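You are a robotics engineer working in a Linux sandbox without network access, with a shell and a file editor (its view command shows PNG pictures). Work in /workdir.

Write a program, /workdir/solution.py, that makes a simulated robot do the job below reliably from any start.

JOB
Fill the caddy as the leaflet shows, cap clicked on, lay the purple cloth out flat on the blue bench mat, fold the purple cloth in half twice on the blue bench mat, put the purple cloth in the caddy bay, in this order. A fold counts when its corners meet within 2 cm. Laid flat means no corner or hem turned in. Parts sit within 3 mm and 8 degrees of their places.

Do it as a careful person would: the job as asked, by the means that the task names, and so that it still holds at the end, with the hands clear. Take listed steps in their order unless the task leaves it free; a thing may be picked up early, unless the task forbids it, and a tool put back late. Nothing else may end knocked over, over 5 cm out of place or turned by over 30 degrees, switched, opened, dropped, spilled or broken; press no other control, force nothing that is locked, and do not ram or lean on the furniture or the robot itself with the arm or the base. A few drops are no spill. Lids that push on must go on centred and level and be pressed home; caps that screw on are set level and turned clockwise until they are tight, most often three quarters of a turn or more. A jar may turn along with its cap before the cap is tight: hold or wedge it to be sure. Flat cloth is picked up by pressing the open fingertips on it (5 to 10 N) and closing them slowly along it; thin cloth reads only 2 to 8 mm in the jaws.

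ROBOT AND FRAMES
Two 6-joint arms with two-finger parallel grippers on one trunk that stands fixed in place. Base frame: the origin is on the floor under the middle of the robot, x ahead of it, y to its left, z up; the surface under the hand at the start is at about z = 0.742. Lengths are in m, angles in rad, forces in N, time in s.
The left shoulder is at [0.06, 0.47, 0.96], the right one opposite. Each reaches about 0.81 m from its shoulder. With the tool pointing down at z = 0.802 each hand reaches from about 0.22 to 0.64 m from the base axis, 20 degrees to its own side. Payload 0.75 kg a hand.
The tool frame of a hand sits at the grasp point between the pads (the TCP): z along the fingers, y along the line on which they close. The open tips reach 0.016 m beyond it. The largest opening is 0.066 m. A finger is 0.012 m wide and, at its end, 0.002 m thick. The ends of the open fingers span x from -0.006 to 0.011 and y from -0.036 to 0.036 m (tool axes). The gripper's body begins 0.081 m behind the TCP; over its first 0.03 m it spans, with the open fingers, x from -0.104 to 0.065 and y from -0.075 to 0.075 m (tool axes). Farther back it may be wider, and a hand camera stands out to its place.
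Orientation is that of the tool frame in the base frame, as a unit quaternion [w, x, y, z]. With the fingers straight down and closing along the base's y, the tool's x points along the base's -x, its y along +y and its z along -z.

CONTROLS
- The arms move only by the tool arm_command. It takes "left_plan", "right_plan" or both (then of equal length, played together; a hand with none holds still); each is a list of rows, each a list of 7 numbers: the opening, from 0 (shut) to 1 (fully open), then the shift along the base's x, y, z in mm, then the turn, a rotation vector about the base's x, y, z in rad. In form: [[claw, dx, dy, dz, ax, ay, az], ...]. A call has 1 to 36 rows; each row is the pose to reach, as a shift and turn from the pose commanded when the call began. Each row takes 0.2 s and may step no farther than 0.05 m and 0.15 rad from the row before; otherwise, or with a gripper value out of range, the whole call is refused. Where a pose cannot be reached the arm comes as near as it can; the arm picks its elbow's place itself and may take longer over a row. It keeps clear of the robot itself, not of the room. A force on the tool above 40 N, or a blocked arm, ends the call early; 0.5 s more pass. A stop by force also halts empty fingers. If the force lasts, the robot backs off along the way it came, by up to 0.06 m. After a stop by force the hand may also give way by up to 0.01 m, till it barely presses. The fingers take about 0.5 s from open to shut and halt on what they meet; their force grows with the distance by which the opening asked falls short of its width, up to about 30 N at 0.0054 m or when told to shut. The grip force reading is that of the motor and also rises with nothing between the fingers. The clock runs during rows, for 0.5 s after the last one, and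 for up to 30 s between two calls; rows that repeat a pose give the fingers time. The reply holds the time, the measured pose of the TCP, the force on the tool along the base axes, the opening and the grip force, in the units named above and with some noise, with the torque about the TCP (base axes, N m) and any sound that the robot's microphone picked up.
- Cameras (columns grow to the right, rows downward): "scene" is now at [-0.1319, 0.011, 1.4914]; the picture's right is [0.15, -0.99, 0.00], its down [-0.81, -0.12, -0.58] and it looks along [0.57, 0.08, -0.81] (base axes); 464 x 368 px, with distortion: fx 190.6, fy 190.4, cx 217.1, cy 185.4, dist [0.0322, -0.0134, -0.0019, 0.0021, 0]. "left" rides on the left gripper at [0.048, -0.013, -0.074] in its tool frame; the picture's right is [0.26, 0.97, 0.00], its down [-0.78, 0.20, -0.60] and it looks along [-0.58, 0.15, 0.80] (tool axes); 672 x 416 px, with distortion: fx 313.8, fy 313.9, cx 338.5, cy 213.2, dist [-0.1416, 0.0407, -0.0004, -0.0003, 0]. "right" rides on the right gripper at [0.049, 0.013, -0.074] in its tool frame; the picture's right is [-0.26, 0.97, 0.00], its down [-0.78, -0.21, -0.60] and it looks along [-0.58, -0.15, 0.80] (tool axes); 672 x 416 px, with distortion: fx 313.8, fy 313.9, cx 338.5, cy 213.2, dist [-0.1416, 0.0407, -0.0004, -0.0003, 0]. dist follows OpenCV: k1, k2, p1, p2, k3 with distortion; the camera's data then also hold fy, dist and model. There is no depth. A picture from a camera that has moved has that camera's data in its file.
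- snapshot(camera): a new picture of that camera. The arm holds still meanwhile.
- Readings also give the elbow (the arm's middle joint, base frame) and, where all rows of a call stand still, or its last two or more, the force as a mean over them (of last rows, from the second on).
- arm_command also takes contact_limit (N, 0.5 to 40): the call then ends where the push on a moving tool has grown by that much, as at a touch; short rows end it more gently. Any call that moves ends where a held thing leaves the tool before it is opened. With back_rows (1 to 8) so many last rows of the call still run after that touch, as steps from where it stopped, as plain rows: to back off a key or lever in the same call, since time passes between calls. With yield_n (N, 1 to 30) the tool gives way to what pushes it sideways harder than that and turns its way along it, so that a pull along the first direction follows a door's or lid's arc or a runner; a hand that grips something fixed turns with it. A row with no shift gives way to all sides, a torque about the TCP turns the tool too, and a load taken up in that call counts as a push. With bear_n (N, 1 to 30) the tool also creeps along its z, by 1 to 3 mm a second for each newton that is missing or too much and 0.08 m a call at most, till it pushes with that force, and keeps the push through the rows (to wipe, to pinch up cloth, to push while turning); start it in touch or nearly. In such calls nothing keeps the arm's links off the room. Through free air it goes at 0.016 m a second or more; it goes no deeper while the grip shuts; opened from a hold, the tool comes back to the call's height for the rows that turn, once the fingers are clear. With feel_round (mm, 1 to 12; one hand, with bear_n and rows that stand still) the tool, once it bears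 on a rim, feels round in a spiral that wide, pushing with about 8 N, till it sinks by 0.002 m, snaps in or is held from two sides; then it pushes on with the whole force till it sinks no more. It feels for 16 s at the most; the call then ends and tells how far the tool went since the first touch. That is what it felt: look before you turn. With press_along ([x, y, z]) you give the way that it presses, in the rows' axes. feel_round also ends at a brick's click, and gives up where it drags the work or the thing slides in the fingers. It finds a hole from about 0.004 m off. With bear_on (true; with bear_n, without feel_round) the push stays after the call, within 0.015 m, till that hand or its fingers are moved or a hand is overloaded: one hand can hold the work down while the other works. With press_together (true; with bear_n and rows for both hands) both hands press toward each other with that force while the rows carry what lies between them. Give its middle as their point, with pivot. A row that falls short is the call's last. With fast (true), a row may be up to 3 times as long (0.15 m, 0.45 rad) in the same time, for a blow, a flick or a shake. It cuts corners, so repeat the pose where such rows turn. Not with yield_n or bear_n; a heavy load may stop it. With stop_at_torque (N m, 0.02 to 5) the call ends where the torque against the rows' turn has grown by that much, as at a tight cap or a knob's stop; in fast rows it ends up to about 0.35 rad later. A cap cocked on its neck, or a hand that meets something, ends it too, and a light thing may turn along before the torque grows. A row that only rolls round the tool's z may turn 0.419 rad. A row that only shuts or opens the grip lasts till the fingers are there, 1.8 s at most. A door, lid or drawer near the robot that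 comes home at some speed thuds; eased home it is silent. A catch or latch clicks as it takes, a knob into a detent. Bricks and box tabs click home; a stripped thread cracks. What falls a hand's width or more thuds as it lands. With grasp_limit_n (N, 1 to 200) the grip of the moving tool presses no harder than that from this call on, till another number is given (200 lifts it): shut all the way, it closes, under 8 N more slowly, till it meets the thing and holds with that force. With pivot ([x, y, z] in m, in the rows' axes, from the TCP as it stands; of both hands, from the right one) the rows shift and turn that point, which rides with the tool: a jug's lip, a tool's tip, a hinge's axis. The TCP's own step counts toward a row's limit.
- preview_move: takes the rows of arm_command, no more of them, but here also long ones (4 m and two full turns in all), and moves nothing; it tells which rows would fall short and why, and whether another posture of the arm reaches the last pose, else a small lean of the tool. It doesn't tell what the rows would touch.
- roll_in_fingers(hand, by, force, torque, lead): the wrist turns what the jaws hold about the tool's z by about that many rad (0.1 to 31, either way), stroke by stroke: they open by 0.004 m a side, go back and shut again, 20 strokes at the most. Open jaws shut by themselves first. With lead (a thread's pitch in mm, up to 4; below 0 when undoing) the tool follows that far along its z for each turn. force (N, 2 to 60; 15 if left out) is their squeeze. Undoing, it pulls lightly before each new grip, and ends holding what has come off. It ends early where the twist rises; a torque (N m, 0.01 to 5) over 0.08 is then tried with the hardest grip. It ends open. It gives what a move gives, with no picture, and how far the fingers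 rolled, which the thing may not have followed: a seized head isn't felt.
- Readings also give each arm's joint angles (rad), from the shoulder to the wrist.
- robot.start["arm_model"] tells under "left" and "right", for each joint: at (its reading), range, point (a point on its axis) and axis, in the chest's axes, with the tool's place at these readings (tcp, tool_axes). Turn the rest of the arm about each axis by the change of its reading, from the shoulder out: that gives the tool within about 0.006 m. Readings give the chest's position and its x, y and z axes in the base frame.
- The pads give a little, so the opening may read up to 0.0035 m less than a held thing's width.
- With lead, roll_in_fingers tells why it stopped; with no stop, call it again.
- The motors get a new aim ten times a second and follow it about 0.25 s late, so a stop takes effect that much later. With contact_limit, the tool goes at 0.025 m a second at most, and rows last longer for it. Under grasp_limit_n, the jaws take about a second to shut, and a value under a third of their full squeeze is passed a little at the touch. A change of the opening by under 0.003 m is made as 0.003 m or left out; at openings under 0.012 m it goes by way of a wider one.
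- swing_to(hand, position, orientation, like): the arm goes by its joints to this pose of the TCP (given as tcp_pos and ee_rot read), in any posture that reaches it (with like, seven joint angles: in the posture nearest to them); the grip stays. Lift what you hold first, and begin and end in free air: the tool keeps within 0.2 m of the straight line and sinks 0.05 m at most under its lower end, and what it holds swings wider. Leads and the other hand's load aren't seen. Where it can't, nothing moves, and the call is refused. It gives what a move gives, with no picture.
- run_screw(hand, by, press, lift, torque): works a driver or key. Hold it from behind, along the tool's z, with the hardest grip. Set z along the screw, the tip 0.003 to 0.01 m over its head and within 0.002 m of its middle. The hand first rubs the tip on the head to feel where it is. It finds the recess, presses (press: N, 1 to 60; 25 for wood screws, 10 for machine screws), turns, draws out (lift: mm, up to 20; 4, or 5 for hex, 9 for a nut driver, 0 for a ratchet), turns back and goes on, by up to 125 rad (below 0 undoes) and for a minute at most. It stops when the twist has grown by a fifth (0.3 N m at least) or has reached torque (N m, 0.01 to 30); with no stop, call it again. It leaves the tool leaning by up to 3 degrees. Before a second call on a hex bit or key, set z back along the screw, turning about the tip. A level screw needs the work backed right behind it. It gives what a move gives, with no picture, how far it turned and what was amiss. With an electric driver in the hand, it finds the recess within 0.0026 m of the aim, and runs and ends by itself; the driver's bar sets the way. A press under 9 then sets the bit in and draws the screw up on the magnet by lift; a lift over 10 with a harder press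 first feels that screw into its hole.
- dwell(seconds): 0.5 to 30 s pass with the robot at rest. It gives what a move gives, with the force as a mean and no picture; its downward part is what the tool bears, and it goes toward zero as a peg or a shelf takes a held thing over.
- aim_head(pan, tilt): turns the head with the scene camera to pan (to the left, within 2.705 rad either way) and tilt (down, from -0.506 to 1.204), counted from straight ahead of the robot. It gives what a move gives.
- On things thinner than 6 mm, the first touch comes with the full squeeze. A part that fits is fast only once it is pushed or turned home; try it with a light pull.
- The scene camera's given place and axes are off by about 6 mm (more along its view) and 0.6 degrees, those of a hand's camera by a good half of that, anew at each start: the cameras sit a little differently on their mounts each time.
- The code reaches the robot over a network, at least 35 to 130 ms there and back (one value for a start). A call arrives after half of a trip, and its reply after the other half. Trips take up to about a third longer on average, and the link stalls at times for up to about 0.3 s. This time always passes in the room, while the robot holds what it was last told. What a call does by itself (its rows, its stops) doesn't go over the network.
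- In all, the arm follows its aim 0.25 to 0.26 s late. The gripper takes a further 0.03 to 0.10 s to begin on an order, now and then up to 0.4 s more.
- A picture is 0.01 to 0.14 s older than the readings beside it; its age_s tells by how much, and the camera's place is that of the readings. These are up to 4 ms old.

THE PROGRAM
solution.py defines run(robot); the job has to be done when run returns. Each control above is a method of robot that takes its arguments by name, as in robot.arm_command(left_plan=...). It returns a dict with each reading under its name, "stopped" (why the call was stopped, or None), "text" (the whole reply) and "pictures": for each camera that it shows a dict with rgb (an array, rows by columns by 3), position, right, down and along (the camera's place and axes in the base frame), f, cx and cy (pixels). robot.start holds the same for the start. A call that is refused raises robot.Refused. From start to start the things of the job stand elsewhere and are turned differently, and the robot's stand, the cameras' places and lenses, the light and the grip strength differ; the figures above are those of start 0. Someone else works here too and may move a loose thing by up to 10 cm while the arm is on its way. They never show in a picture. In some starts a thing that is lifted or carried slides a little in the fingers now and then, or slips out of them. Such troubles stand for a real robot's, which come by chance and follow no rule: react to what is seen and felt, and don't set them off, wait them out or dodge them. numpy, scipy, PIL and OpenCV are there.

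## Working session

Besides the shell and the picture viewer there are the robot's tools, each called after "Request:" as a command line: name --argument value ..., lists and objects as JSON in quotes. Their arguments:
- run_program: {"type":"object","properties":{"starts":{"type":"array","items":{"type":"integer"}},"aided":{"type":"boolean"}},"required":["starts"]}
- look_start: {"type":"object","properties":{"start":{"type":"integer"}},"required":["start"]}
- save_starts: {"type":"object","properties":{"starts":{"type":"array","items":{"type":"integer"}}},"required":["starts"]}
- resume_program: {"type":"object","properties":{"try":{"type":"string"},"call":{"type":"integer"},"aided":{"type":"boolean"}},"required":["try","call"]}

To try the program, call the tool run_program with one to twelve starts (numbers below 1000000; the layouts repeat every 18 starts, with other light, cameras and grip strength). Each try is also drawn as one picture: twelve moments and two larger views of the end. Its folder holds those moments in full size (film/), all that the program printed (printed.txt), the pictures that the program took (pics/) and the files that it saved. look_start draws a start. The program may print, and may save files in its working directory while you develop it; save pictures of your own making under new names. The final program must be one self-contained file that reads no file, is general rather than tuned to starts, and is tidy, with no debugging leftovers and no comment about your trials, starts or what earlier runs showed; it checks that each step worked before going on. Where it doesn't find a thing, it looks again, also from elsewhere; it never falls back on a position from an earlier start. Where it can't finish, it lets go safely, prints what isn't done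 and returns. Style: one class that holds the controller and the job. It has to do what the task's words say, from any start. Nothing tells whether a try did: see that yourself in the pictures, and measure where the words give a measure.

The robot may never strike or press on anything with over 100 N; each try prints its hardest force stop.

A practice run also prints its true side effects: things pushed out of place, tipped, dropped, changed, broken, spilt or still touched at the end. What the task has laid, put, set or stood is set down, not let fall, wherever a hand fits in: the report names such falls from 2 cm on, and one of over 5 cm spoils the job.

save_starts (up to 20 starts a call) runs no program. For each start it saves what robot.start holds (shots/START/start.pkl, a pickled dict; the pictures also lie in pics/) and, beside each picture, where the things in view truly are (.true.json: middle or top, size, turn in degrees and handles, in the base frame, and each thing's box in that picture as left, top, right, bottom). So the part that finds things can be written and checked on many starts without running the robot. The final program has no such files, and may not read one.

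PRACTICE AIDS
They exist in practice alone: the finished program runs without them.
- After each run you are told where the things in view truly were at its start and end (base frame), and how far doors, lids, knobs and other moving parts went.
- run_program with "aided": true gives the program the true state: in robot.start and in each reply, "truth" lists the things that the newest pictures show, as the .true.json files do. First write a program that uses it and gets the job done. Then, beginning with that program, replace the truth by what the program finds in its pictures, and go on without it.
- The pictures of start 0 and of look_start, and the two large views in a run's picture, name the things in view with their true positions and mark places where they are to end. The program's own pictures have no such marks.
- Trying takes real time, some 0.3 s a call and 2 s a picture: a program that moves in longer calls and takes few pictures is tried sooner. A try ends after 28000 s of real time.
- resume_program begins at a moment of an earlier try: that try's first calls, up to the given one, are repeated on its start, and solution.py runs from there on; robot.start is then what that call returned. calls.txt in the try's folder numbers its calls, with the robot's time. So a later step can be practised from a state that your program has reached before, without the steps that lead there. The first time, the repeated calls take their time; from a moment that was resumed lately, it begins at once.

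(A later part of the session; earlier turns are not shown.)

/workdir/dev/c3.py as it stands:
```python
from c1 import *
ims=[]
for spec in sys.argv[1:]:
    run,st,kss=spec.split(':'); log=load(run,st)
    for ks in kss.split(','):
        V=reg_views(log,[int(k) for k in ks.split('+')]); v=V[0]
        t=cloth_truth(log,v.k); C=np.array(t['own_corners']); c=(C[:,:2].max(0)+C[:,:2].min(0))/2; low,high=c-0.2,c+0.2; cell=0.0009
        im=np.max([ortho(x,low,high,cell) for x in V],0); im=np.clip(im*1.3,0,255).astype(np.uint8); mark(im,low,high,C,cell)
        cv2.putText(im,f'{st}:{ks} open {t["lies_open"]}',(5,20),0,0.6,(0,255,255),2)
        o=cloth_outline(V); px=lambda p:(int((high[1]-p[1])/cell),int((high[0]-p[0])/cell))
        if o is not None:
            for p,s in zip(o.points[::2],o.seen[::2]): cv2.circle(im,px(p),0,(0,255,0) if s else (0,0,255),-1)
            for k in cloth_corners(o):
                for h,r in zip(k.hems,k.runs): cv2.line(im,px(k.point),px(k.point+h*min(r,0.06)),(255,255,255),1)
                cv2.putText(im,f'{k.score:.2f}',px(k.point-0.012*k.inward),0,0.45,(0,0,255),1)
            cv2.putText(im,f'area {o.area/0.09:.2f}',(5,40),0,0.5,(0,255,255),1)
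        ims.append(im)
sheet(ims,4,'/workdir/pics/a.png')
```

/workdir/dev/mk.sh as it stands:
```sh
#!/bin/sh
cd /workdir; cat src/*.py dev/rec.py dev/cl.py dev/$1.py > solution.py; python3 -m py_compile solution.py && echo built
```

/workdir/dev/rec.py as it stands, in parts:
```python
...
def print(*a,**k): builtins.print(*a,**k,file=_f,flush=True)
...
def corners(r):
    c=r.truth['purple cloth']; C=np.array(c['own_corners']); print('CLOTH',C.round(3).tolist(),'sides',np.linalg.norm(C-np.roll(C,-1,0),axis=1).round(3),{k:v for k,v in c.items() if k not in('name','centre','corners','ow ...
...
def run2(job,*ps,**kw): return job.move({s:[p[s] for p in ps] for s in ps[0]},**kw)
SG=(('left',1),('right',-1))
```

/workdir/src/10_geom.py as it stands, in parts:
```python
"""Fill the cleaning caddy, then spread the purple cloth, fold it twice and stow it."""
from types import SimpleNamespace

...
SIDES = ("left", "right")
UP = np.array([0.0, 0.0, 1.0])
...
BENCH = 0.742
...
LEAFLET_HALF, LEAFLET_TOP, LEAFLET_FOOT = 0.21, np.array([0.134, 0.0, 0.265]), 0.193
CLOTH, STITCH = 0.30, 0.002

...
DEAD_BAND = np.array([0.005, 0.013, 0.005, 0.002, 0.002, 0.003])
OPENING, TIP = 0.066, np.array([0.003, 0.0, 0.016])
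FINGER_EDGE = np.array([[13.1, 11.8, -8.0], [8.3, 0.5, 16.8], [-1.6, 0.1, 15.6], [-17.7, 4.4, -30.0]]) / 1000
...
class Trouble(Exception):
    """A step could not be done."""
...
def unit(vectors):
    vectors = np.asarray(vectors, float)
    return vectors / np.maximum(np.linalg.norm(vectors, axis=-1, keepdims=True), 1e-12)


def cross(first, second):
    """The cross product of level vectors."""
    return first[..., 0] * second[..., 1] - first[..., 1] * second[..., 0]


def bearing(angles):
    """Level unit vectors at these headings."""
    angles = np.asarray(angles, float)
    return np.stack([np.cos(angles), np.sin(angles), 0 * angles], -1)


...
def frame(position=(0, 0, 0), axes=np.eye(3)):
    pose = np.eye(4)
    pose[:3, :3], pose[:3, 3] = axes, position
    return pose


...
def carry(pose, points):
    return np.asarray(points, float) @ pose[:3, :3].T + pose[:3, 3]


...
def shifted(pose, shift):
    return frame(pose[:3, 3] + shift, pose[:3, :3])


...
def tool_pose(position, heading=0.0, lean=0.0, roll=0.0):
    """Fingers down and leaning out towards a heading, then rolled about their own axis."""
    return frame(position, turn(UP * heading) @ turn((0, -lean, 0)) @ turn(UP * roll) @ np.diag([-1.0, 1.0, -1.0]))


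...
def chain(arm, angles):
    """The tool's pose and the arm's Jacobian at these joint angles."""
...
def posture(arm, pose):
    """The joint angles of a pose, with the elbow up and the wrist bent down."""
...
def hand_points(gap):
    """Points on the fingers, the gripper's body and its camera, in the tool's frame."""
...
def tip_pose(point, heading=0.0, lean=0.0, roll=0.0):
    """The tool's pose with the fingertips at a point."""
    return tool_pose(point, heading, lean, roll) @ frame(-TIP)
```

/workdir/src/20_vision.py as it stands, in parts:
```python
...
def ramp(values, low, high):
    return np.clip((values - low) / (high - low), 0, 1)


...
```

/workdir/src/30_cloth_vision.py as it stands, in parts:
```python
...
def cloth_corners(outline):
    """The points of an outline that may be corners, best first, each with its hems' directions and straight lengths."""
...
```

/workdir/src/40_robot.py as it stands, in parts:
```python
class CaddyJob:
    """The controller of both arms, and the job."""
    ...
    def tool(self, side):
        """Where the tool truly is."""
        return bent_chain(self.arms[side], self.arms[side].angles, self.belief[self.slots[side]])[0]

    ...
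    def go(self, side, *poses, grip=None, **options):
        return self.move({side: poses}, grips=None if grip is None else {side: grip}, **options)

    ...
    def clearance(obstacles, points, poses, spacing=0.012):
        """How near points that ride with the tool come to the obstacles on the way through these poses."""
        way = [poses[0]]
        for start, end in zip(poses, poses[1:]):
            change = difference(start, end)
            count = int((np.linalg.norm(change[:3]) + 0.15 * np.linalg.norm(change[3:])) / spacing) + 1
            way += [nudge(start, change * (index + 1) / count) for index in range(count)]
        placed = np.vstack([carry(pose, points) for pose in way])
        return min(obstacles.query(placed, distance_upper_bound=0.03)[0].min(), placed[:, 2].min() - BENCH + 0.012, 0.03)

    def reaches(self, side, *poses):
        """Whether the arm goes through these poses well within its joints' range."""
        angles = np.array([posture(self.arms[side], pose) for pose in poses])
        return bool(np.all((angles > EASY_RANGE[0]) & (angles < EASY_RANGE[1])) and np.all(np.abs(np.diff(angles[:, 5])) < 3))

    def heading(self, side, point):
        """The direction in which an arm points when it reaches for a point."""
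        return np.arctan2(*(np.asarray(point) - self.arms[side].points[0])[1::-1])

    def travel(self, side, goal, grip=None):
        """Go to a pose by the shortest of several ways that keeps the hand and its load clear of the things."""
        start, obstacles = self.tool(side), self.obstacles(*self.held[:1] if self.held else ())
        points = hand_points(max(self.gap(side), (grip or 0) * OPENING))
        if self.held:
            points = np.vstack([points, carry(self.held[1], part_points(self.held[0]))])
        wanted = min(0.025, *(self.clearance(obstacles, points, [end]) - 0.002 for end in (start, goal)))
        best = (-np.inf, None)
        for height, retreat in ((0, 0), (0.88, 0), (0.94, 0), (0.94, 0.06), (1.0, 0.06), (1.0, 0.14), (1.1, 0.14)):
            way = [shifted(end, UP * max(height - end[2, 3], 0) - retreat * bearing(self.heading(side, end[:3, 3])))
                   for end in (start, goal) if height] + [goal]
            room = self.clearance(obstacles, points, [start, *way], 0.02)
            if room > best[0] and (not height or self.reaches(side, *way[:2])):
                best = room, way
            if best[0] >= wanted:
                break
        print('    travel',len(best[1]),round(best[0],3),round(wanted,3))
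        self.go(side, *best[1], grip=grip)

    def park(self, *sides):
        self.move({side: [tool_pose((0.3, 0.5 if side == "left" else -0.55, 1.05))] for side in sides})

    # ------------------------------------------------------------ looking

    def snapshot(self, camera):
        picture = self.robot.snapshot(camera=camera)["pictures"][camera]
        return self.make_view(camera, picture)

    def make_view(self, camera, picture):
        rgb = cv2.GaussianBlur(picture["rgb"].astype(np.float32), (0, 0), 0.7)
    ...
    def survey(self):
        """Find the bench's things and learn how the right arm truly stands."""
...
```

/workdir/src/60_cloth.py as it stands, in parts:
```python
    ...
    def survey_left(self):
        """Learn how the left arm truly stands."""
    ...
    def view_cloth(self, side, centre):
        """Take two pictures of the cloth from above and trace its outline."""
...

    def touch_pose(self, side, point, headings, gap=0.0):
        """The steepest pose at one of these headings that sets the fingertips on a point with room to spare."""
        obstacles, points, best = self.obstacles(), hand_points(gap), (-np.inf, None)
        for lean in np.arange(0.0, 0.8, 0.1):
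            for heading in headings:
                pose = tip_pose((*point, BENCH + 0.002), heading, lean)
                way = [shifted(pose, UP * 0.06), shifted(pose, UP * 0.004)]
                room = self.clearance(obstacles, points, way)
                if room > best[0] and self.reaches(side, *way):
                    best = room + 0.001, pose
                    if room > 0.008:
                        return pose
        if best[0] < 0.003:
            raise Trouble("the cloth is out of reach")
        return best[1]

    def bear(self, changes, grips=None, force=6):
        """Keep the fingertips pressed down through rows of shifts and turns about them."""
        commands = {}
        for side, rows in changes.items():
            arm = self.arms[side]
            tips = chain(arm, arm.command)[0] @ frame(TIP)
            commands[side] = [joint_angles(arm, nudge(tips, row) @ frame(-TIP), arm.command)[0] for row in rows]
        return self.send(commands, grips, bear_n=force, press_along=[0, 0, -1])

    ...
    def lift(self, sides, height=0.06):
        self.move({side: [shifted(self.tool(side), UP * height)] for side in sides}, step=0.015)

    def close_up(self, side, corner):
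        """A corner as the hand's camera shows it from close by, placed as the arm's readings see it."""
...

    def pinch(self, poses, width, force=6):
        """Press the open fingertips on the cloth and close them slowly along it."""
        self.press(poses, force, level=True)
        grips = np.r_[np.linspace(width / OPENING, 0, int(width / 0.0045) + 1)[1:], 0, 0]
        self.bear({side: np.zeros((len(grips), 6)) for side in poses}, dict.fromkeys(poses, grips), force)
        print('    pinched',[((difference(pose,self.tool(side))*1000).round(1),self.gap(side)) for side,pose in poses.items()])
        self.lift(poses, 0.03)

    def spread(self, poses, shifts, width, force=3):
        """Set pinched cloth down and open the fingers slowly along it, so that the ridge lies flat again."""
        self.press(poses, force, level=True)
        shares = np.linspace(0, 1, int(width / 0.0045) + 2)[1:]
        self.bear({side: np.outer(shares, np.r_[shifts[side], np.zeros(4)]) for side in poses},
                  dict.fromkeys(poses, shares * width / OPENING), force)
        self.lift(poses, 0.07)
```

```bash
cd /workdir; python3 - <<'E'
s=open('src/10_geom.py').read()
s=s.replace('''OPENING, TIP =''','''TRUNK_FRONT, TRUNK_TOP = 0.152, 0.86
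OPENING, TIP =''')
s=s.replace('''def bearing(angles):''','''def heading_of(vector):
    return np.arctan2(vector[1], vector[0])


def bearing(angles):''')
open('src/10_geom.py','w').write(s)
s=open('src/40_robot.py').read()
s=s.replace('''        return min(obstacles.query(placed, distance_upper_bound=0.03)[0].min(), placed[:, 2].min() - BENCH + 0.012, 0.03)
''','''        from_trunk = np.maximum(placed[:, 0] - TRUNK_FRONT, placed[:, 2] - TRUNK_TOP).min()
        from_bench = placed[:, 2].min() - BENCH + 0.012
        return min(obstacles.query(placed, distance_upper_bound=0.03)[0].min(), from_trunk, from_bench, 0.03)
''')
s=s.replace('''        return np.arctan2(*(np.asarray(point) - self.arms[side].points[0])[1::-1])
''','''        return heading_of(np.asarray(point)[:2] - self.arms[side].points[0][:2])
''')
s=s.replace('''        print('    travel',len(best[1]),round(best[0],3),round(wanted,3))
        self.go(side, *best[1], grip=grip)
''','''        print('    travel',len(best[1]),round(best[0],3),round(wanted,3))
        self.go(side, *self.untwisted(side, best[1]), grip=grip)

    def untwisted(self, side, way):
        """A way with a pose added wherever the shorter turn would take the wrist past its stop."""
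        arm, poses = self.arms[side], [self.tool(side)]
        for pose in way:
            ends = posture(arm, poses[-1]), posture(arm, pose)
            if abs(ends[1][5] - ends[0][5]) > 2:
                poses.append(frame((poses[-1] + pose)[:3, 3] / 2, chain(arm, np.mean(ends, 0))[0][:3, :3]))
            poses.append(pose)
        return poses[1:]
''')
s=s.replace("if room > best[0] and (not height or self.reaches(side, *way[:2])):","if room > best[0] and all(self.reaches(side, pose) for pose in way[:-1]):")
open('src/40_robot.py','w').write(s)
s=open('src/60_cloth.py').read()
a=s.index('    def touch_pose(self'); b=s.index('    def bear(self')
s=s[:a]+'''    def touches(self, side, point, heading, height=BENCH + 0.002):
        """The ways to set the open fingertips on a point, closing across a heading, the handiest first."""
        obstacles, points, found = self.obstacles(), hand_points(PINCH), []
        for flip in (0, 1):
            for lean in np.arange(-0.6, 0.65, 0.1):
                touch = SimpleNamespace(flip=flip, lean=lean, point=np.r_[point[:2], height], heading=heading)
                touch.pose = touch_pose(touch)
                way = [shifted(touch.pose, UP * 0.07), shifted(touch.pose, UP * 0.004)]
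                if self.reaches(side, *way):
                    room = self.clearance(obstacles, points, way, 0.035)
                    touch.cost = (abs(lean - 0.1 * (-1) ** flip) + 0.15 * abs(posture(self.arms[side], touch.pose)[5])
                                  + 2 * ramp(room, 0.011, 0.003))
                    found += [touch] * int(room > 0.003)
        return sorted(found, key=lambda touch: touch.cost)

    @staticmethod
    def pair_up(options):
        """The handiest touches of both hands that leave room between them."""
        points = hand_points(PINCH)
        for left, right in sorted(product(options["left"], options["right"]), key=lambda pair: pair[0].cost + pair[1].cost):
            if cKDTree(carry(left.pose, points)).query(carry(right.pose, points))[0].min() > 0.025:
                return {"left": left, "right": right}
        return None

'''+s[b:]
s=s.replace('''    def pinch(self, poses, width, force=6):''','''    def pinch(self, poses, width=PINCH, force=6):''')
s=s.replace('''    def spread(self, poses, shifts, width, force=3):''','''    def spread(self, poses, shifts, width=PINCH, force=3):''')
open('src/60_cloth.py','w').write(s)
s=open('src/10_geom.py').read()
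s=s.replace('CLOTH, STITCH = 0.30, 0.002','CLOTH, STITCH, PINCH = 0.30, 0.002, 0.048')
s=s.replace('from types import','from itertools import product\nfrom types import')
s+='''

def touch_pose(touch, point=None, heading=None, lean=None):
    """The tool's pose for a touch, or for the same hold at another point, heading or lean."""
    point, heading, lean = (touch.point if point is None else point, touch.heading if heading is None else heading,
                            touch.lean if lean is None else lean)
    return tip_pose(point, heading, lean, touch.flip * np.pi)
'''
open('src/10_geom.py','w').write(s)
E
cat > dev/cl.py <<'E'
def near(outline,p):
    cs=cloth_corners(outline); c=min(cs,key=lambda c:np.linalg.norm(c.point-p[:2]))
    print('   corner',c.point,'off',((c.point-p[:2])*1000).round(0),'score',round(c.score,2),'runs',c.runs,'rank',[x is c for x in cs].index(True))
    if np.linalg.norm(c.point-p[:2])>0.03: raise Trouble('corner hidden')
    return c
def inside(o,p): return cv2.pointPolygonTest(o.points.astype(np.float32),tuple(map(float,p)),True)
def drag(job,r,o,facing,goal,hg,s='left'):
    i=np.argmax(unit(o.points-o.centre)@bearing(facing)[:2]); n=len(o.points)
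    t=o.points[(i+15)%n]-o.points[i-15]; h=heading_of(t)-np.pi/2; t=unit(t); p=o.points[i]
    while min(inside(o,p+t*PINCH/2),inside(o,p-t*PINCH/2))<0.016: p=p-0.002*bearing(h)[:2]
    T=job.touches(s,p,h)[0]; print('   drag',p,round(h,2),T.flip,round(T.lean,1))
    job.travel(s,shifted(T.pose,UP*0.07),grip=PINCH/OPENING)
    job.pinch({s:T.pose}); job.snapshot(s)
    E=[e for e in job.touches(s,goal,hg) if e.flip==T.flip][0]; print('   to',E.flip,round(E.lean,1))
    M=np.r_[goal,BENCH+0.05]-0.07*bearing(hg)
    job.go(s,shifted(job.tool(s),UP*0.02),touch_pose(E,M,(hg+h)/2-0.3),shifted(E.pose,UP*0.03),step=0.02); job.snapshot(s)
    job.spread({s:E.pose},{s:np.zeros(2)})
def hang(job,r,o,C,cy,x0,ks=(2,3)):
    cs={'right':near(o,C[ks[0]]),'left':near(o,C[ks[1]])}
    def options(s):
        c=cs[s]; B=c.hems[int(s=='right')]; A=np.array([-B[1],B[0]])*np.sign(cross(B,c.inward))
        return job.touches(s,c.point+B*(0.008+PINCH/2)+A*0.012,heading_of(A))
    T=job.pair_up({s:options(s) for s in SIDES})
    print('   pair',[(t.point,round(t.heading,2),t.flip,round(t.lean,1)) for t in T.values()])
    for s in SIDES[::-1]:
        job.travel(s,shifted(T[s].pose,UP*0.07),grip=PINCH/OPENING); cs[s]=job.close_up(s,cs[s])
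        T[s]=min(options(s),key=lambda t:abs(t.flip-T[s].flip)+abs(t.lean-T[s].lean))
    job.pinch({s:T[s].pose for s in SIDES})
    for s in SIDES: job.snapshot(s)
    half=0.136
    def both(x,z,lean=0.0,half=half): return {s:touch_pose(T[s],(x,cy+sg*half,z),-sg*np.pi/2,lean) for s,sg in SG}
    xe=x0+0.3-0.056-0.01
    job.lift(SIDES,0.05)
    run2(job,both(x0+0.13,0.95,0.3,0.125),both(x0-0.02,1.04,0.2),step=0.03); job.snapshot('scene'); corners(r)
    end={s:[e for e in job.touches(s,(xe+0.03,cy+sg*half),-sg*np.pi/2) if e.flip==T[s].flip][0].pose for s,sg in SG}; end={s:shifted(p,(-0.03,0,0)) for s,p in end.items()}
    run2(job,both(x0-0.02,1.0,0.2),{s:shifted(p,(-0.005,0,0.03)) for s,p in end.items()},step=0.02); job.snapshot('scene'); corners(r)
    job.spread(end,{s:np.array([0.04,sg*0.006]) for s,sg in SG})
def place(job):
    mat=job.belief[30:32]; return np.clip(0,mat[1]+0.09,mat[1]+0.18), mat[0]-0.29+0.008
E
cat > dev/e10.py <<'E'
def main(r):
    job=CaddyJob(r); r.job=job
    job.survey(); job.travel('right',tool_pose((0.3,-0.45,1.0))); job.survey_left()
    cy,x0=place(job)
    o=job.view_cloth('left',r.truth['purple cloth']['centre'][:2]); C=corners(r)
    drag(job,r,o,-0.85,np.array([0.38,-0.02]),-0.6)
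    o=job.view_cloth('left',(0.35,0.06)); C=corners(r)
    hang(job,r,o,C,cy,x0)
    job.travel('right',tool_pose((0.3,-0.45,1.0)))
    o=job.view_cloth('left',(x0+0.15,cy)); C=corners(r)
E
dev/mk.sh e10
```

```text
built
```

Request:
run_program --starts '[1,2,11,17]' --aided true

```text
start 1: the program ran to its end; ended at 73 s after 41 calls; force stops 0; side effects: none; picture: runs/018_start1/film.png
truly, at the start (base frame, m): screen cleaner bottle middle [0.648, -0.327, 0.791], turned -80.0 degrees; swab tube middle [0.531, -0.343, 0.784], turned -100.0 degrees; dust brush middle [0.499, -0.453, 0.793], turned -108.0 degrees; spray cap middle [0.611, -0.434, 0.756], turned 99.0 degrees; purple cloth middle [0.441, 0.315, 0.755], its own corners [[0.45, 0.382, 0.748], [0.411, 0.316, 0.741], [0.44, 0.197, 0.741], [0.53, 0.372, 0.741]], 24% lying open; blue bench mat top [0.455, -0.15, 0.742], turned -90.0 degrees; caddy bay top [0.301, -0.335, 0.746], turned -90.0 degrees; cleaning caddy middle [0.335, -0.335, 0.757], turned -90.0 degrees; slim battery middle [0.53, -0.665, 0.756], turned -90.0 degrees
truly, at the end (base frame, m): screen cleaner bottle middle [0.648, -0.327, 0.791], turned -80.0 degrees; swab tube middle [0.531, -0.343, 0.784], turned -100.0 degrees; dust brush middle [0.499, -0.453, 0.793], turned -108.0 degrees; spray cap middle [0.611, -0.434, 0.756], turned 99.0 degrees; purple cloth middle [0.445, 0.318, 0.754], its own corners [[0.448, 0.383, 0.747], [0.411, 0.316, 0.741], [0.466, 0.2, 0.741], [0.53, 0.386, 0.741]], 25% lying open; blue bench mat top [0.455, -0.15, 0.742], turned -90.0 degrees; caddy bay top [0.301, -0.335, 0.746], turned -90.0 degrees; cleaning caddy middle [0.335, -0.335, 0.757], turned -90.0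 degrees; slim battery middle [0.53, -0.665, 0.756], turned -90.0 degrees; back cover middle [0.385, -0.755, 0.748], turned -95.0 degrees
Traceback (most recent call last):
  File "solution.py", line 1182, in run
    try: main(r)
         ~~~~^^^
  File "solution.py", line 1260, in main
    hang(job,r,o,C,cy,x0)
    ~~~~^^^^^^^^^^^^^^^^^
  File "solution.py", line 1237, in hang
    print('   pair',[(t.point,round(t.heading,2),t.flip,round(t.lean,1)) for t in T.values()])
                                                                                  ^^^^^^^^
AttributeError: 'NoneType' object has no attribute 'values'

start 2: the program ran to its end; ended at 75 s after 41 calls; force stops 0; side effects: none; picture: runs/018_start2/film.png
truly, at the start (base frame, m): screen cleaner bottle middle [0.667, -0.368, 0.791], turned 75.0 degrees; swab tube middle [0.611, -0.435, 0.784], turned -158.0 degrees; dust brush middle [0.513, -0.465, 0.793], turned -114.0 degrees; spray cap middle [0.558, -0.4, 0.756], turned -14.0 degrees; purple cloth middle [0.383, 0.35, 0.755], its own corners [[0.433, 0.407, 0.746], [0.349, 0.379, 0.741], [0.28, 0.267, 0.741], [0.485, 0.322, 0.741]], 26% lying open; blue bench mat top [0.455, -0.15, 0.742], turned -90.0 degrees; caddy bay top [0.301, -0.335, 0.746], turned -90.0 degrees; cleaning caddy middle [0.335, -0.335, 0.757], turned -90.0 degrees; leaflet middle [0.657, -0.084, 0.875], turned -105.0 degrees
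truly, at the end (base frame, m): screen cleaner bottle middle [0.667, -0.368, 0.791], turned 75.0 degrees; swab tube middle [0.611, -0.435, 0.784], turned -158.0 degrees; dust brush middle [0.513, -0.465, 0.793], turned -114.0 degrees; spray cap middle [0.558, -0.4, 0.756], turned -14.0 degrees; purple cloth middle [0.355, 0.113, 0.753], its own corners [[0.441, 0.235, 0.741], [0.324, 0.254, 0.741], [0.218, 0.035, 0.743], [0.39, 0.007, 0.743]], 44% lying open; blue bench mat top [0.455, -0.15, 0.742], turned -90.0 degrees; caddy bay top [0.301, -0.335, 0.746], turned -90.0 degrees; cleaning caddy middle [0.335, -0.335, 0.757], turned -90.0 degrees; slim battery middle [0.53, -0.665, 0.756], turned -90.0 degrees; back cover middle [0.385, -0.755, 0.748], turned -95.0 degrees
Traceback (most recent call last):
  File "solution.py", line 1182, in run
    try: main(r)
         ~~~~^^^
  File "solution.py", line 1260, in main
    hang(job,r,o,C,cy,x0)
    ~~~~^^^^^^^^^^^^^^^^^
  File "solution.py", line 1232, in hang
    cs={'right':near(o,C[ks[0]]),'left':near(o,C[ks[1]])}
                                        ~~~~^^^^^^^^^^^^
  File "solution.py", line 1217, in near
    if np.linalg.norm(c.point-p[:2])>0.03: raise Trouble('corner hidden')
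                                           ^^^^^^^^^^^^^^^^^^^^^^^^^^^^^^
<run_path>.Trouble: corner hidden

start 11: the program ran to its end; ended at 78 s after 41 calls; force stops 0; side effects: none; picture: runs/018_start11/film.png
truly, at the start (base frame, m): screen cleaner bottle middle [0.661, -0.244, 0.791], turned 107.0 degrees; swab tube middle [0.62, -0.195, 0.784], turned 104.0 degrees; dust brush middle [0.663, -0.35, 0.793], turned -111.0 degrees; spray cap middle [0.616, -0.41, 0.756], turned -122.0 degrees; purple cloth middle [0.493, 0.431, 0.755], its own corners [[0.548, 0.484, 0.748], [0.465, 0.466, 0.741], [0.384, 0.352, 0.741], [0.604, 0.406, 0.741]], 30% lying open; blue bench mat top [0.555, -0.1, 0.742], turned -90.0 degrees; caddy bay top [0.401, -0.285, 0.746], turned -90.0 degrees; back cover middle [0.485, -0.705, 0.748], turned -95.0 degrees; phone frame middle [0.485, -0.805, 0.745], turned -86.0 degrees
truly, at the end (base frame, m): screen cleaner bottle middle [0.661, -0.244, 0.791], turned 107.0 degrees; swab tube middle [0.62, -0.195, 0.784], turned 104.0 degrees; dust brush middle [0.663, -0.35, 0.793], turned -111.0 degrees; spray cap middle [0.616, -0.41, 0.756], turned -122.0 degrees; purple cloth middle [0.381, 0.111, 0.753], its own corners [[0.471, 0.222, 0.743], [0.384, 0.263, 0.741], [0.255, 0.06, 0.741], [0.407, 0.045, 0.743]], 39% lying open; blue bench mat top [0.555, -0.1, 0.742], turned -90.0 degrees; caddy bay top [0.401, -0.285, 0.746], turned -90.0 degrees; cleaning caddy middle [0.435, -0.285, 0.757], turned -90.0 degrees; back cover middle [0.485, -0.705, 0.748], turned -95.0 degrees; slim battery middle [0.63, -0.615, 0.756], turned -90.0 degrees
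Traceback (most recent call last):
  File "solution.py", line 1182, in run
    try: main(r)
         ~~~~^^^
  File "solution.py", line 1260, in main
    hang(job,r,o,C,cy,x0)
    ~~~~^^^^^^^^^^^^^^^^^
  File "solution.py", line 1232, in hang
    cs={'right':near(o,C[ks[0]]),'left':near(o,C[ks[1]])}
                                        ~~~~^^^^^^^^^^^^
  File "solution.py", line 1217, in near
    if np.linalg.norm(c.point-p[:2])>0.03: raise Trouble('corner hidden')
                                           ^^^^^^^^^^^^^^^^^^^^^^^^^^^^^^
<run_path>.Trouble: corner hidden

start 17: the program ran to its end; ended at 76 s after 41 calls; force stops 0; side effects: none; picture: runs/018_start17/film.png
truly, at the start (base frame, m): screen cleaner bottle middle [0.605, -0.136, 0.791], turned 180.0 degrees; swab tube middle [0.602, -0.365, 0.784], turned 58.0 degrees; dust brush middle [0.673, -0.45, 0.793], turned -91.0 degrees; spray cap middle [0.606, -0.421, 0.756], turned 139.0 degrees; purple cloth middle [0.393, 0.303, 0.76], its own corners [[0.432, 0.366, 0.745], [0.355, 0.314, 0.741], [0.329, 0.195, 0.746], [0.509, 0.316, 0.741]], 27% lying open; blue bench mat top [0.505, -0.2, 0.742], turned -90.0 degrees; caddy bay top [0.351, -0.385, 0.746], turned -90.0 degrees; cleaning caddy middle [0.385, -0.385, 0.757], turned -90.0 degrees; leaflet middle [0.742, -0.181, 0.875], turned -90.0 degrees
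truly, at the end (base frame, m): screen cleaner bottle middle [0.605, -0.136, 0.791], turned 180.0 degrees; swab tube middle [0.602, -0.365, 0.784], turned 58.0 degrees; dust brush middle [0.673, -0.45, 0.793], turned -91.0 degrees; spray cap middle [0.606, -0.421, 0.756], turned 139.0 degrees; purple cloth middle [0.355, 0.102, 0.756], its own corners [[0.411, 0.228, 0.741], [0.326, 0.207, 0.741], [0.319, 0.07, 0.743], [0.395, 0.063, 0.743]], 28% lying open; blue bench mat top [0.505, -0.2, 0.742], turned -90.0 degrees; caddy bay top [0.351, -0.385, 0.746], turned -90.0 degrees; cleaning caddy middle [0.385, -0.385, 0.757], turned -90.0 degrees
Traceback (most recent call last):
  File "solution.py", line 1182, in run
    try: main(r)
         ~~~~^^^
  File "solution.py", line 1260, in main
    hang(job,r,o,C,cy,x0)
    ~~~~^^^^^^^^^^^^^^^^^
  File "solution.py", line 1232, in hang
    cs={'right':near(o,C[ks[0]]),'left':near(o,C[ks[1]])}
                ~~~~^^^^^^^^^^^^
  File "solution.py", line 1217, in near
    if np.linalg.norm(c.point-p[:2])>0.03: raise Trouble('corner hidden')
                                           ^^^^^^^^^^^^^^^^^^^^^^^^^^^^^^
<run_path>.Trouble: corner hidden
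```

```bash
cd /workdir; python3 dev/c3.py 18:1:39+41 18:2:39+41 18:11:39+41 18:17:39+41; grep -h "drag \|  to \|pinched\|pressed" runs/018_start{1,2,11,17}/log.txt; cp pics/a.png pics/b.png; python3 dev/view.py 18:17 32,34 2 900; cp pics/a.png pics/c.png;  python3 dev/view.py 18:2 32,34 2 900; python3 -c "
import cv2,numpy as np
a=cv2.imread('pics/b.png');b=np.hstack([cv2.imread('pics/c.png'),cv2.imread('pics/a.png')]);b=cv2.resize(b,(a.shape[1],b.shape[0]));cv2.imwrite('pics/a.png',np.vstack([a,b]))"
```

```text
   drag [0.5032 0.2551] -0.55 0 0.1
    pressed [array([  0.7,  -2.4,  -2. ,  -8.2, -12.5,  -2.7])]
    pinched [(array([  1. ,  -5.9,  -2.1, -12.9, -16.7,  -5. ]), 0.0)]
   to 0 0.1
    pressed [array([ 1.4, -3. , -3. , -7.3, -7.8,  4.5])]
   drag [0.437  0.2809] -0.93 0 0.1
    pressed [array([  0.5,  -0.8,  -2.4, -10. , -11.9,  -0.8])]
    pinched [(array([ -0.1,  -1.9,  -2.4,  -5.8, -12.3,  -5.5]), 0.0022)]
   to 0 0.1
    pressed [array([ 2. , -2.3,  9.6, -9.6, -7.8,  7.9])]
   drag [0.5417 0.3592] -1.12 0 0.1
    pressed [array([-0.7,  0.4, -3.1,  1.9, -4.5, -7.5])]
    pinched [(array([  0.6,  -1.1,  -3. ,   2.2, -11.7,  -9.4]), 0.0024)]
   to 0 0.1
    pressed [array([ 2.3, -1.6, -0.6, -9.1, -4.9,  4.3])]
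   drag [0.4477 0.2466] -0.86 0 0.1
    pressed [array([-0.8,  0.7, -2.6,  2.7, -4.2,  2.7])]
    pinched [(array([-1.6, -2.3, -2.7, -1.3, -9.6, -4.1]), 0.0031)]
   to 0 0.1
    pressed [array([ 0.4, -1.4, -0.6, -8.9, -1.5,  4.6])]Traceback (most recent call last):
  File "/workdir/dev/view.py", line 35, in <module>
    sheet(ims,cols,'/workdir/pics/a.png',w)
    ~~~~~^^^^^^^^^^^^^^^^^^^^^^^^^^^^^^^^^^
  File "/workdir/dev/view.py", line 10, in sheet
    H=max(i.shape[0] for i in ims);W=max(i.shape[1] for i in ims)
ValueError: max() iterable argument is empty
Traceback (most recent call last):
  File "/workdir/dev/view.py", line 35, in <module>
    sheet(ims,cols,'/workdir/pics/a.png',w)
    ~~~~~^^^^^^^^^^^^^^^^^^^^^^^^^^^^^^^^^^
  File "/workdir/dev/view.py", line 10, in sheet
    H=max(i.shape[0] for i in ims);W=max(i.shape[1] for i in ims)
ValueError: max() iterable argument is empty
```

View /workdir/pics/a.png

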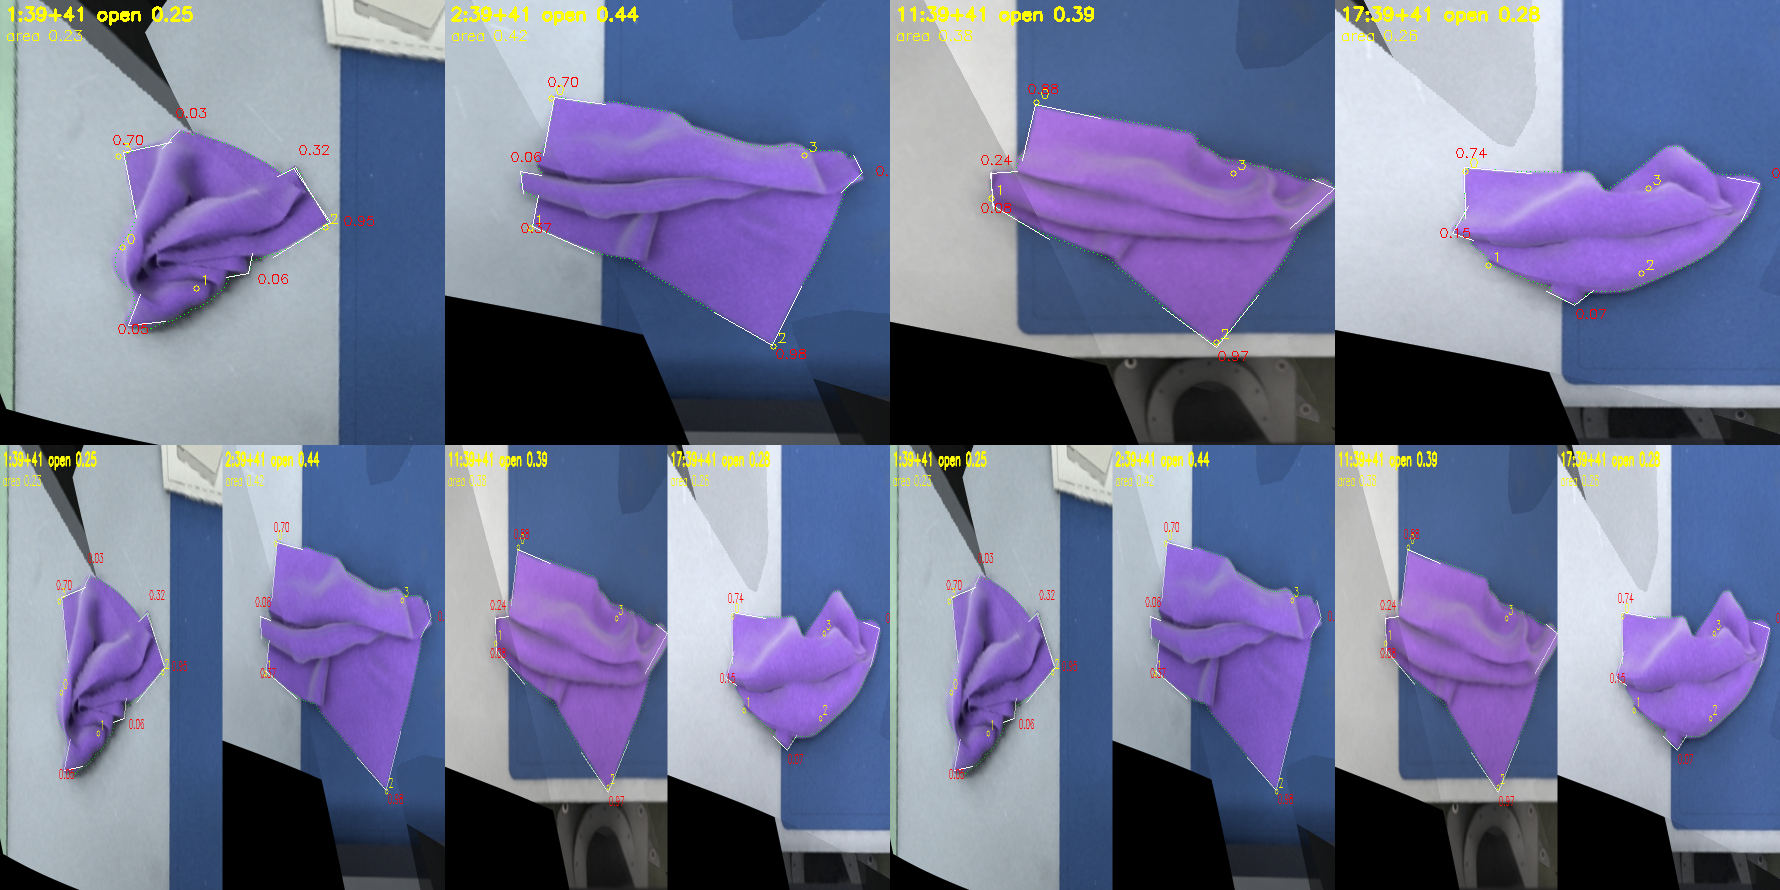

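```bash
cd /workdir; python3 - <<'E'
s=open('dev/cl.py').read()
a=s.index('def drag('); b=s.index('def hang(')
s=s[:a]+'''def bopts(job,s,c,right,point=None):
    B=c.hems[int(right)]; A=np.array([-B[1],B[0]])*np.sign(cross(B,c.inward))
    return job.touches(s,c.point+B*(0.008+PINCH/2)+A*0.012,heading_of(A))
def drag(job,r,c,goal,hg,s='left'):
    T=bopts(job,s,c,True)[0]; print('   drag',T.point,round(T.heading,2),T.flip,round(T.lean,1))
    job.travel(s,shifted(T.pose,UP*0.07),grip=PINCH/OPENING); c=job.close_up(s,c)
    T=min(bopts(job,s,c,True),key=lambda t:abs(t.flip-T.flip)+abs(t.lean-T.lean))
    job.pinch({s:T.pose}); job.snapshot(s)
    out=bearing(hg-np.pi/2)
    E=[e for e in job.touches(s,goal,hg) if e.flip==T.flip][0]; print('   to',E.flip,round(E.lean,1))
    job.go(s,shifted(job.tool(s),UP*0.015),shifted(E.pose,UP*0.025),step=0.02); job.snapshot(s)
    job.spread({s:E.pose},{s:0.03*out[:2]})
'''+s[b:]
s=s.replace('''    def options(s):
        c=cs[s]; B=c.hems[int(s=='right')]; A=np.array([-B[1],B[0]])*np.sign(cross(B,c.inward))
        return job.touches(s,c.point+B*(0.008+PINCH/2)+A*0.012,heading_of(A))
''','''    def options(s): return bopts(job,s,cs[s],s=='right')
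''')
open('dev/cl.py','w').write(s)
s=open('dev/e10.py').read()
s=s.replace("drag(job,r,o,-0.85,np.array([0.38,-0.02]),-0.6)","drag(job,r,near(o,C[2]),np.array([max(0.29,x0+0.06),-0.06]),1.1)").replace("(0.35,0.06)","(0.35,0.08)")
open('dev/e10.py','w').write(s)
E
dev/mk.sh e10
```

```text
built
```

Request:
run_program --starts '[1,2,11,17]' --aided true

```text
start 1: the program ran to its end; ended at 146 s after 70 calls; force stops 0; side effects: none; picture: runs/019_start1/film.png
truly, at the start (base frame, m): screen cleaner bottle middle [0.648, -0.327, 0.791], turned -80.0 degrees; swab tube middle [0.531, -0.343, 0.784], turned -100.0 degrees; dust brush middle [0.499, -0.453, 0.793], turned -108.0 degrees; spray cap middle [0.611, -0.434, 0.756], turned 99.0 degrees; purple cloth middle [0.441, 0.315, 0.755], its own corners [[0.45, 0.382, 0.748], [0.411, 0.316, 0.741], [0.44, 0.197, 0.741], [0.53, 0.372, 0.741]], 24% lying open; blue bench mat top [0.455, -0.15, 0.742], turned -90.0 degrees; caddy bay top [0.301, -0.335, 0.746], turned -90.0 degrees; cleaning caddy middle [0.335, -0.335, 0.757], turned -90.0 degrees; slim battery middle [0.53, -0.665, 0.756], turned -90.0 degrees
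truly, at the end (base frame, m): screen cleaner bottle middle [0.648, -0.327, 0.791], turned -80.0 degrees; swab tube middle [0.531, -0.343, 0.784], turned -100.0 degrees; dust brush middle [0.499, -0.453, 0.793], turned -108.0 degrees; spray cap middle [0.611, -0.434, 0.756], turned 99.0 degrees; purple cloth middle [0.325, 0.002, 0.745], its own corners [[0.183, 0.146, 0.743], [0.192, -0.134, 0.744], [0.428, -0.146, 0.743], [0.459, 0.134, 0.743]], 87% lying open; blue bench mat top [0.455, -0.15, 0.742], turned -90.0 degrees; caddy bay top [0.301, -0.335, 0.746], turned -90.0 degrees; cleaning caddy middle [0.335, -0.335, 0.757], turned -90.0 degrees; slim battery middle [0.53, -0.665, 0.756], turned -90.0 degrees; back cover middle [0.385, -0.755, 0.748], turned -95.0 degrees

start 2: the program ran to its end; ended at 140 s after 69 calls; force stops 0; side effects: none; picture: runs/019_start2/film.png
truly, at the start (base frame, m): screen cleaner bottle middle [0.667, -0.368, 0.791], turned 75.0 degrees; swab tube middle [0.611, -0.435, 0.784], turned -158.0 degrees; dust brush middle [0.513, -0.465, 0.793], turned -114.0 degrees; spray cap middle [0.558, -0.4, 0.756], turned -14.0 degrees; purple cloth middle [0.383, 0.35, 0.755], its own corners [[0.433, 0.407, 0.746], [0.349, 0.379, 0.741], [0.28, 0.267, 0.741], [0.485, 0.322, 0.741]], 26% lying open; blue bench mat top [0.455, -0.15, 0.742], turned -90.0 degrees; caddy bay top [0.301, -0.335, 0.746], turned -90.0 degrees; cleaning caddy middle [0.335, -0.335, 0.757], turned -90.0 degrees; leaflet middle [0.657, -0.084, 0.875], turned -105.0 degrees
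truly, at the end (base frame, m): screen cleaner bottle middle [0.667, -0.368, 0.791], turned 75.0 degrees; swab tube middle [0.611, -0.435, 0.784], turned -158.0 degrees; dust brush middle [0.513, -0.465, 0.793], turned -114.0 degrees; spray cap middle [0.558, -0.4, 0.756], turned -14.0 degrees; purple cloth middle [0.373, 0.004, 0.745], its own corners [[0.226, 0.154, 0.743], [0.244, -0.116, 0.743], [0.48, -0.145, 0.743], [0.467, 0.146, 0.743]], 86% lying open; blue bench mat top [0.455, -0.15, 0.742], turned -90.0 degrees; caddy bay top [0.301, -0.335, 0.746], turned -90.0 degrees; cleaning caddy middle [0.335, -0.335, 0.757], turned -90.0 degrees; slim battery middle [0.53, -0.665, 0.756], turned -90.0 degrees; back cover middle [0.385, -0.755, 0.748], turned -95.0 degrees

start 11: the program ran to its end; ended at 152 s after 69 calls; force stops 0; side effects: none; picture: runs/019_start11/film.png
truly, at the start (base frame, m): screen cleaner bottle middle [0.661, -0.244, 0.791], turned 107.0 degrees; swab tube middle [0.62, -0.195, 0.784], turned 104.0 degrees; dust brush middle [0.663, -0.35, 0.793], turned -111.0 degrees; spray cap middle [0.616, -0.41, 0.756], turned -122.0 degrees; purple cloth middle [0.493, 0.431, 0.755], its own corners [[0.548, 0.484, 0.748], [0.465, 0.466, 0.741], [0.384, 0.352, 0.741], [0.604, 0.406, 0.741]], 30% lying open; blue bench mat top [0.555, -0.1, 0.742], turned -90.0 degrees; caddy bay top [0.401, -0.285, 0.746], turned -90.0 degrees; back cover middle [0.485, -0.705, 0.748], turned -95.0 degrees; phone frame middle [0.485, -0.805, 0.745], turned -86.0 degrees
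truly, at the end (base frame, m): screen cleaner bottle middle [0.661, -0.244, 0.791], turned 107.0 degrees; swab tube middle [0.62, -0.195, 0.784], turned 104.0 degrees; dust brush middle [0.663, -0.35, 0.793], turned -111.0 degrees; spray cap middle [0.616, -0.41, 0.756], turned -122.0 degrees; purple cloth middle [0.421, 0.003, 0.744], its own corners [[0.286, 0.158, 0.743], [0.286, -0.131, 0.744], [0.494, -0.151, 0.744], [0.495, 0.145, 0.743]], 83% lying open; blue bench mat top [0.555, -0.1, 0.742], turned -90.0 degrees; caddy bay top [0.401, -0.285, 0.746], turned -90.0 degrees; cleaning caddy middle [0.435, -0.285, 0.757], turned -90.0 degrees; back cover middle [0.485, -0.705, 0.748], turned -95.0 degrees

start 17: the program ran to its end; ended at 135 s after 68 calls; force stops 0; side effects: none; picture: runs/019_start17/film.png
truly, at the start (base frame, m): screen cleaner bottle middle [0.605, -0.136, 0.791], turned 180.0 degrees; swab tube middle [0.602, -0.365, 0.784], turned 58.0 degrees; dust brush middle [0.673, -0.45, 0.793], turned -91.0 degrees; spray cap middle [0.606, -0.421, 0.756], turned 139.0 degrees; purple cloth middle [0.393, 0.303, 0.76], its own corners [[0.432, 0.366, 0.745], [0.355, 0.314, 0.741], [0.329, 0.195, 0.746], [0.509, 0.316, 0.741]], 27% lying open; blue bench mat top [0.505, -0.2, 0.742], turned -90.0 degrees; caddy bay top [0.351, -0.385, 0.746], turned -90.0 degrees; cleaning caddy middle [0.385, -0.385, 0.757], turned -90.0 degrees; leaflet middle [0.742, -0.181, 0.875], turned -90.0 degrees
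truly, at the end (base frame, m): screen cleaner bottle middle [0.605, -0.136, 0.791], turned 180.0 degrees; swab tube middle [0.602, -0.365, 0.784], turned 58.0 degrees; dust brush middle [0.673, -0.45, 0.793], turned -91.0 degrees; spray cap middle [0.606, -0.421, 0.756], turned 139.0 degrees; purple cloth middle [0.382, -0.016, 0.745], its own corners [[0.219, 0.115, 0.743], [0.272, -0.14, 0.757], [0.538, -0.16, 0.743], [0.512, 0.133, 0.743]], 91% lying open; blue bench mat top [0.505, -0.2, 0.742], turned -90.0 degrees; caddy bay top [0.351, -0.385, 0.746], turned -90.0 degrees; cleaning caddy middle [0.385, -0.385, 0.757], turned -90.0 degrees
```

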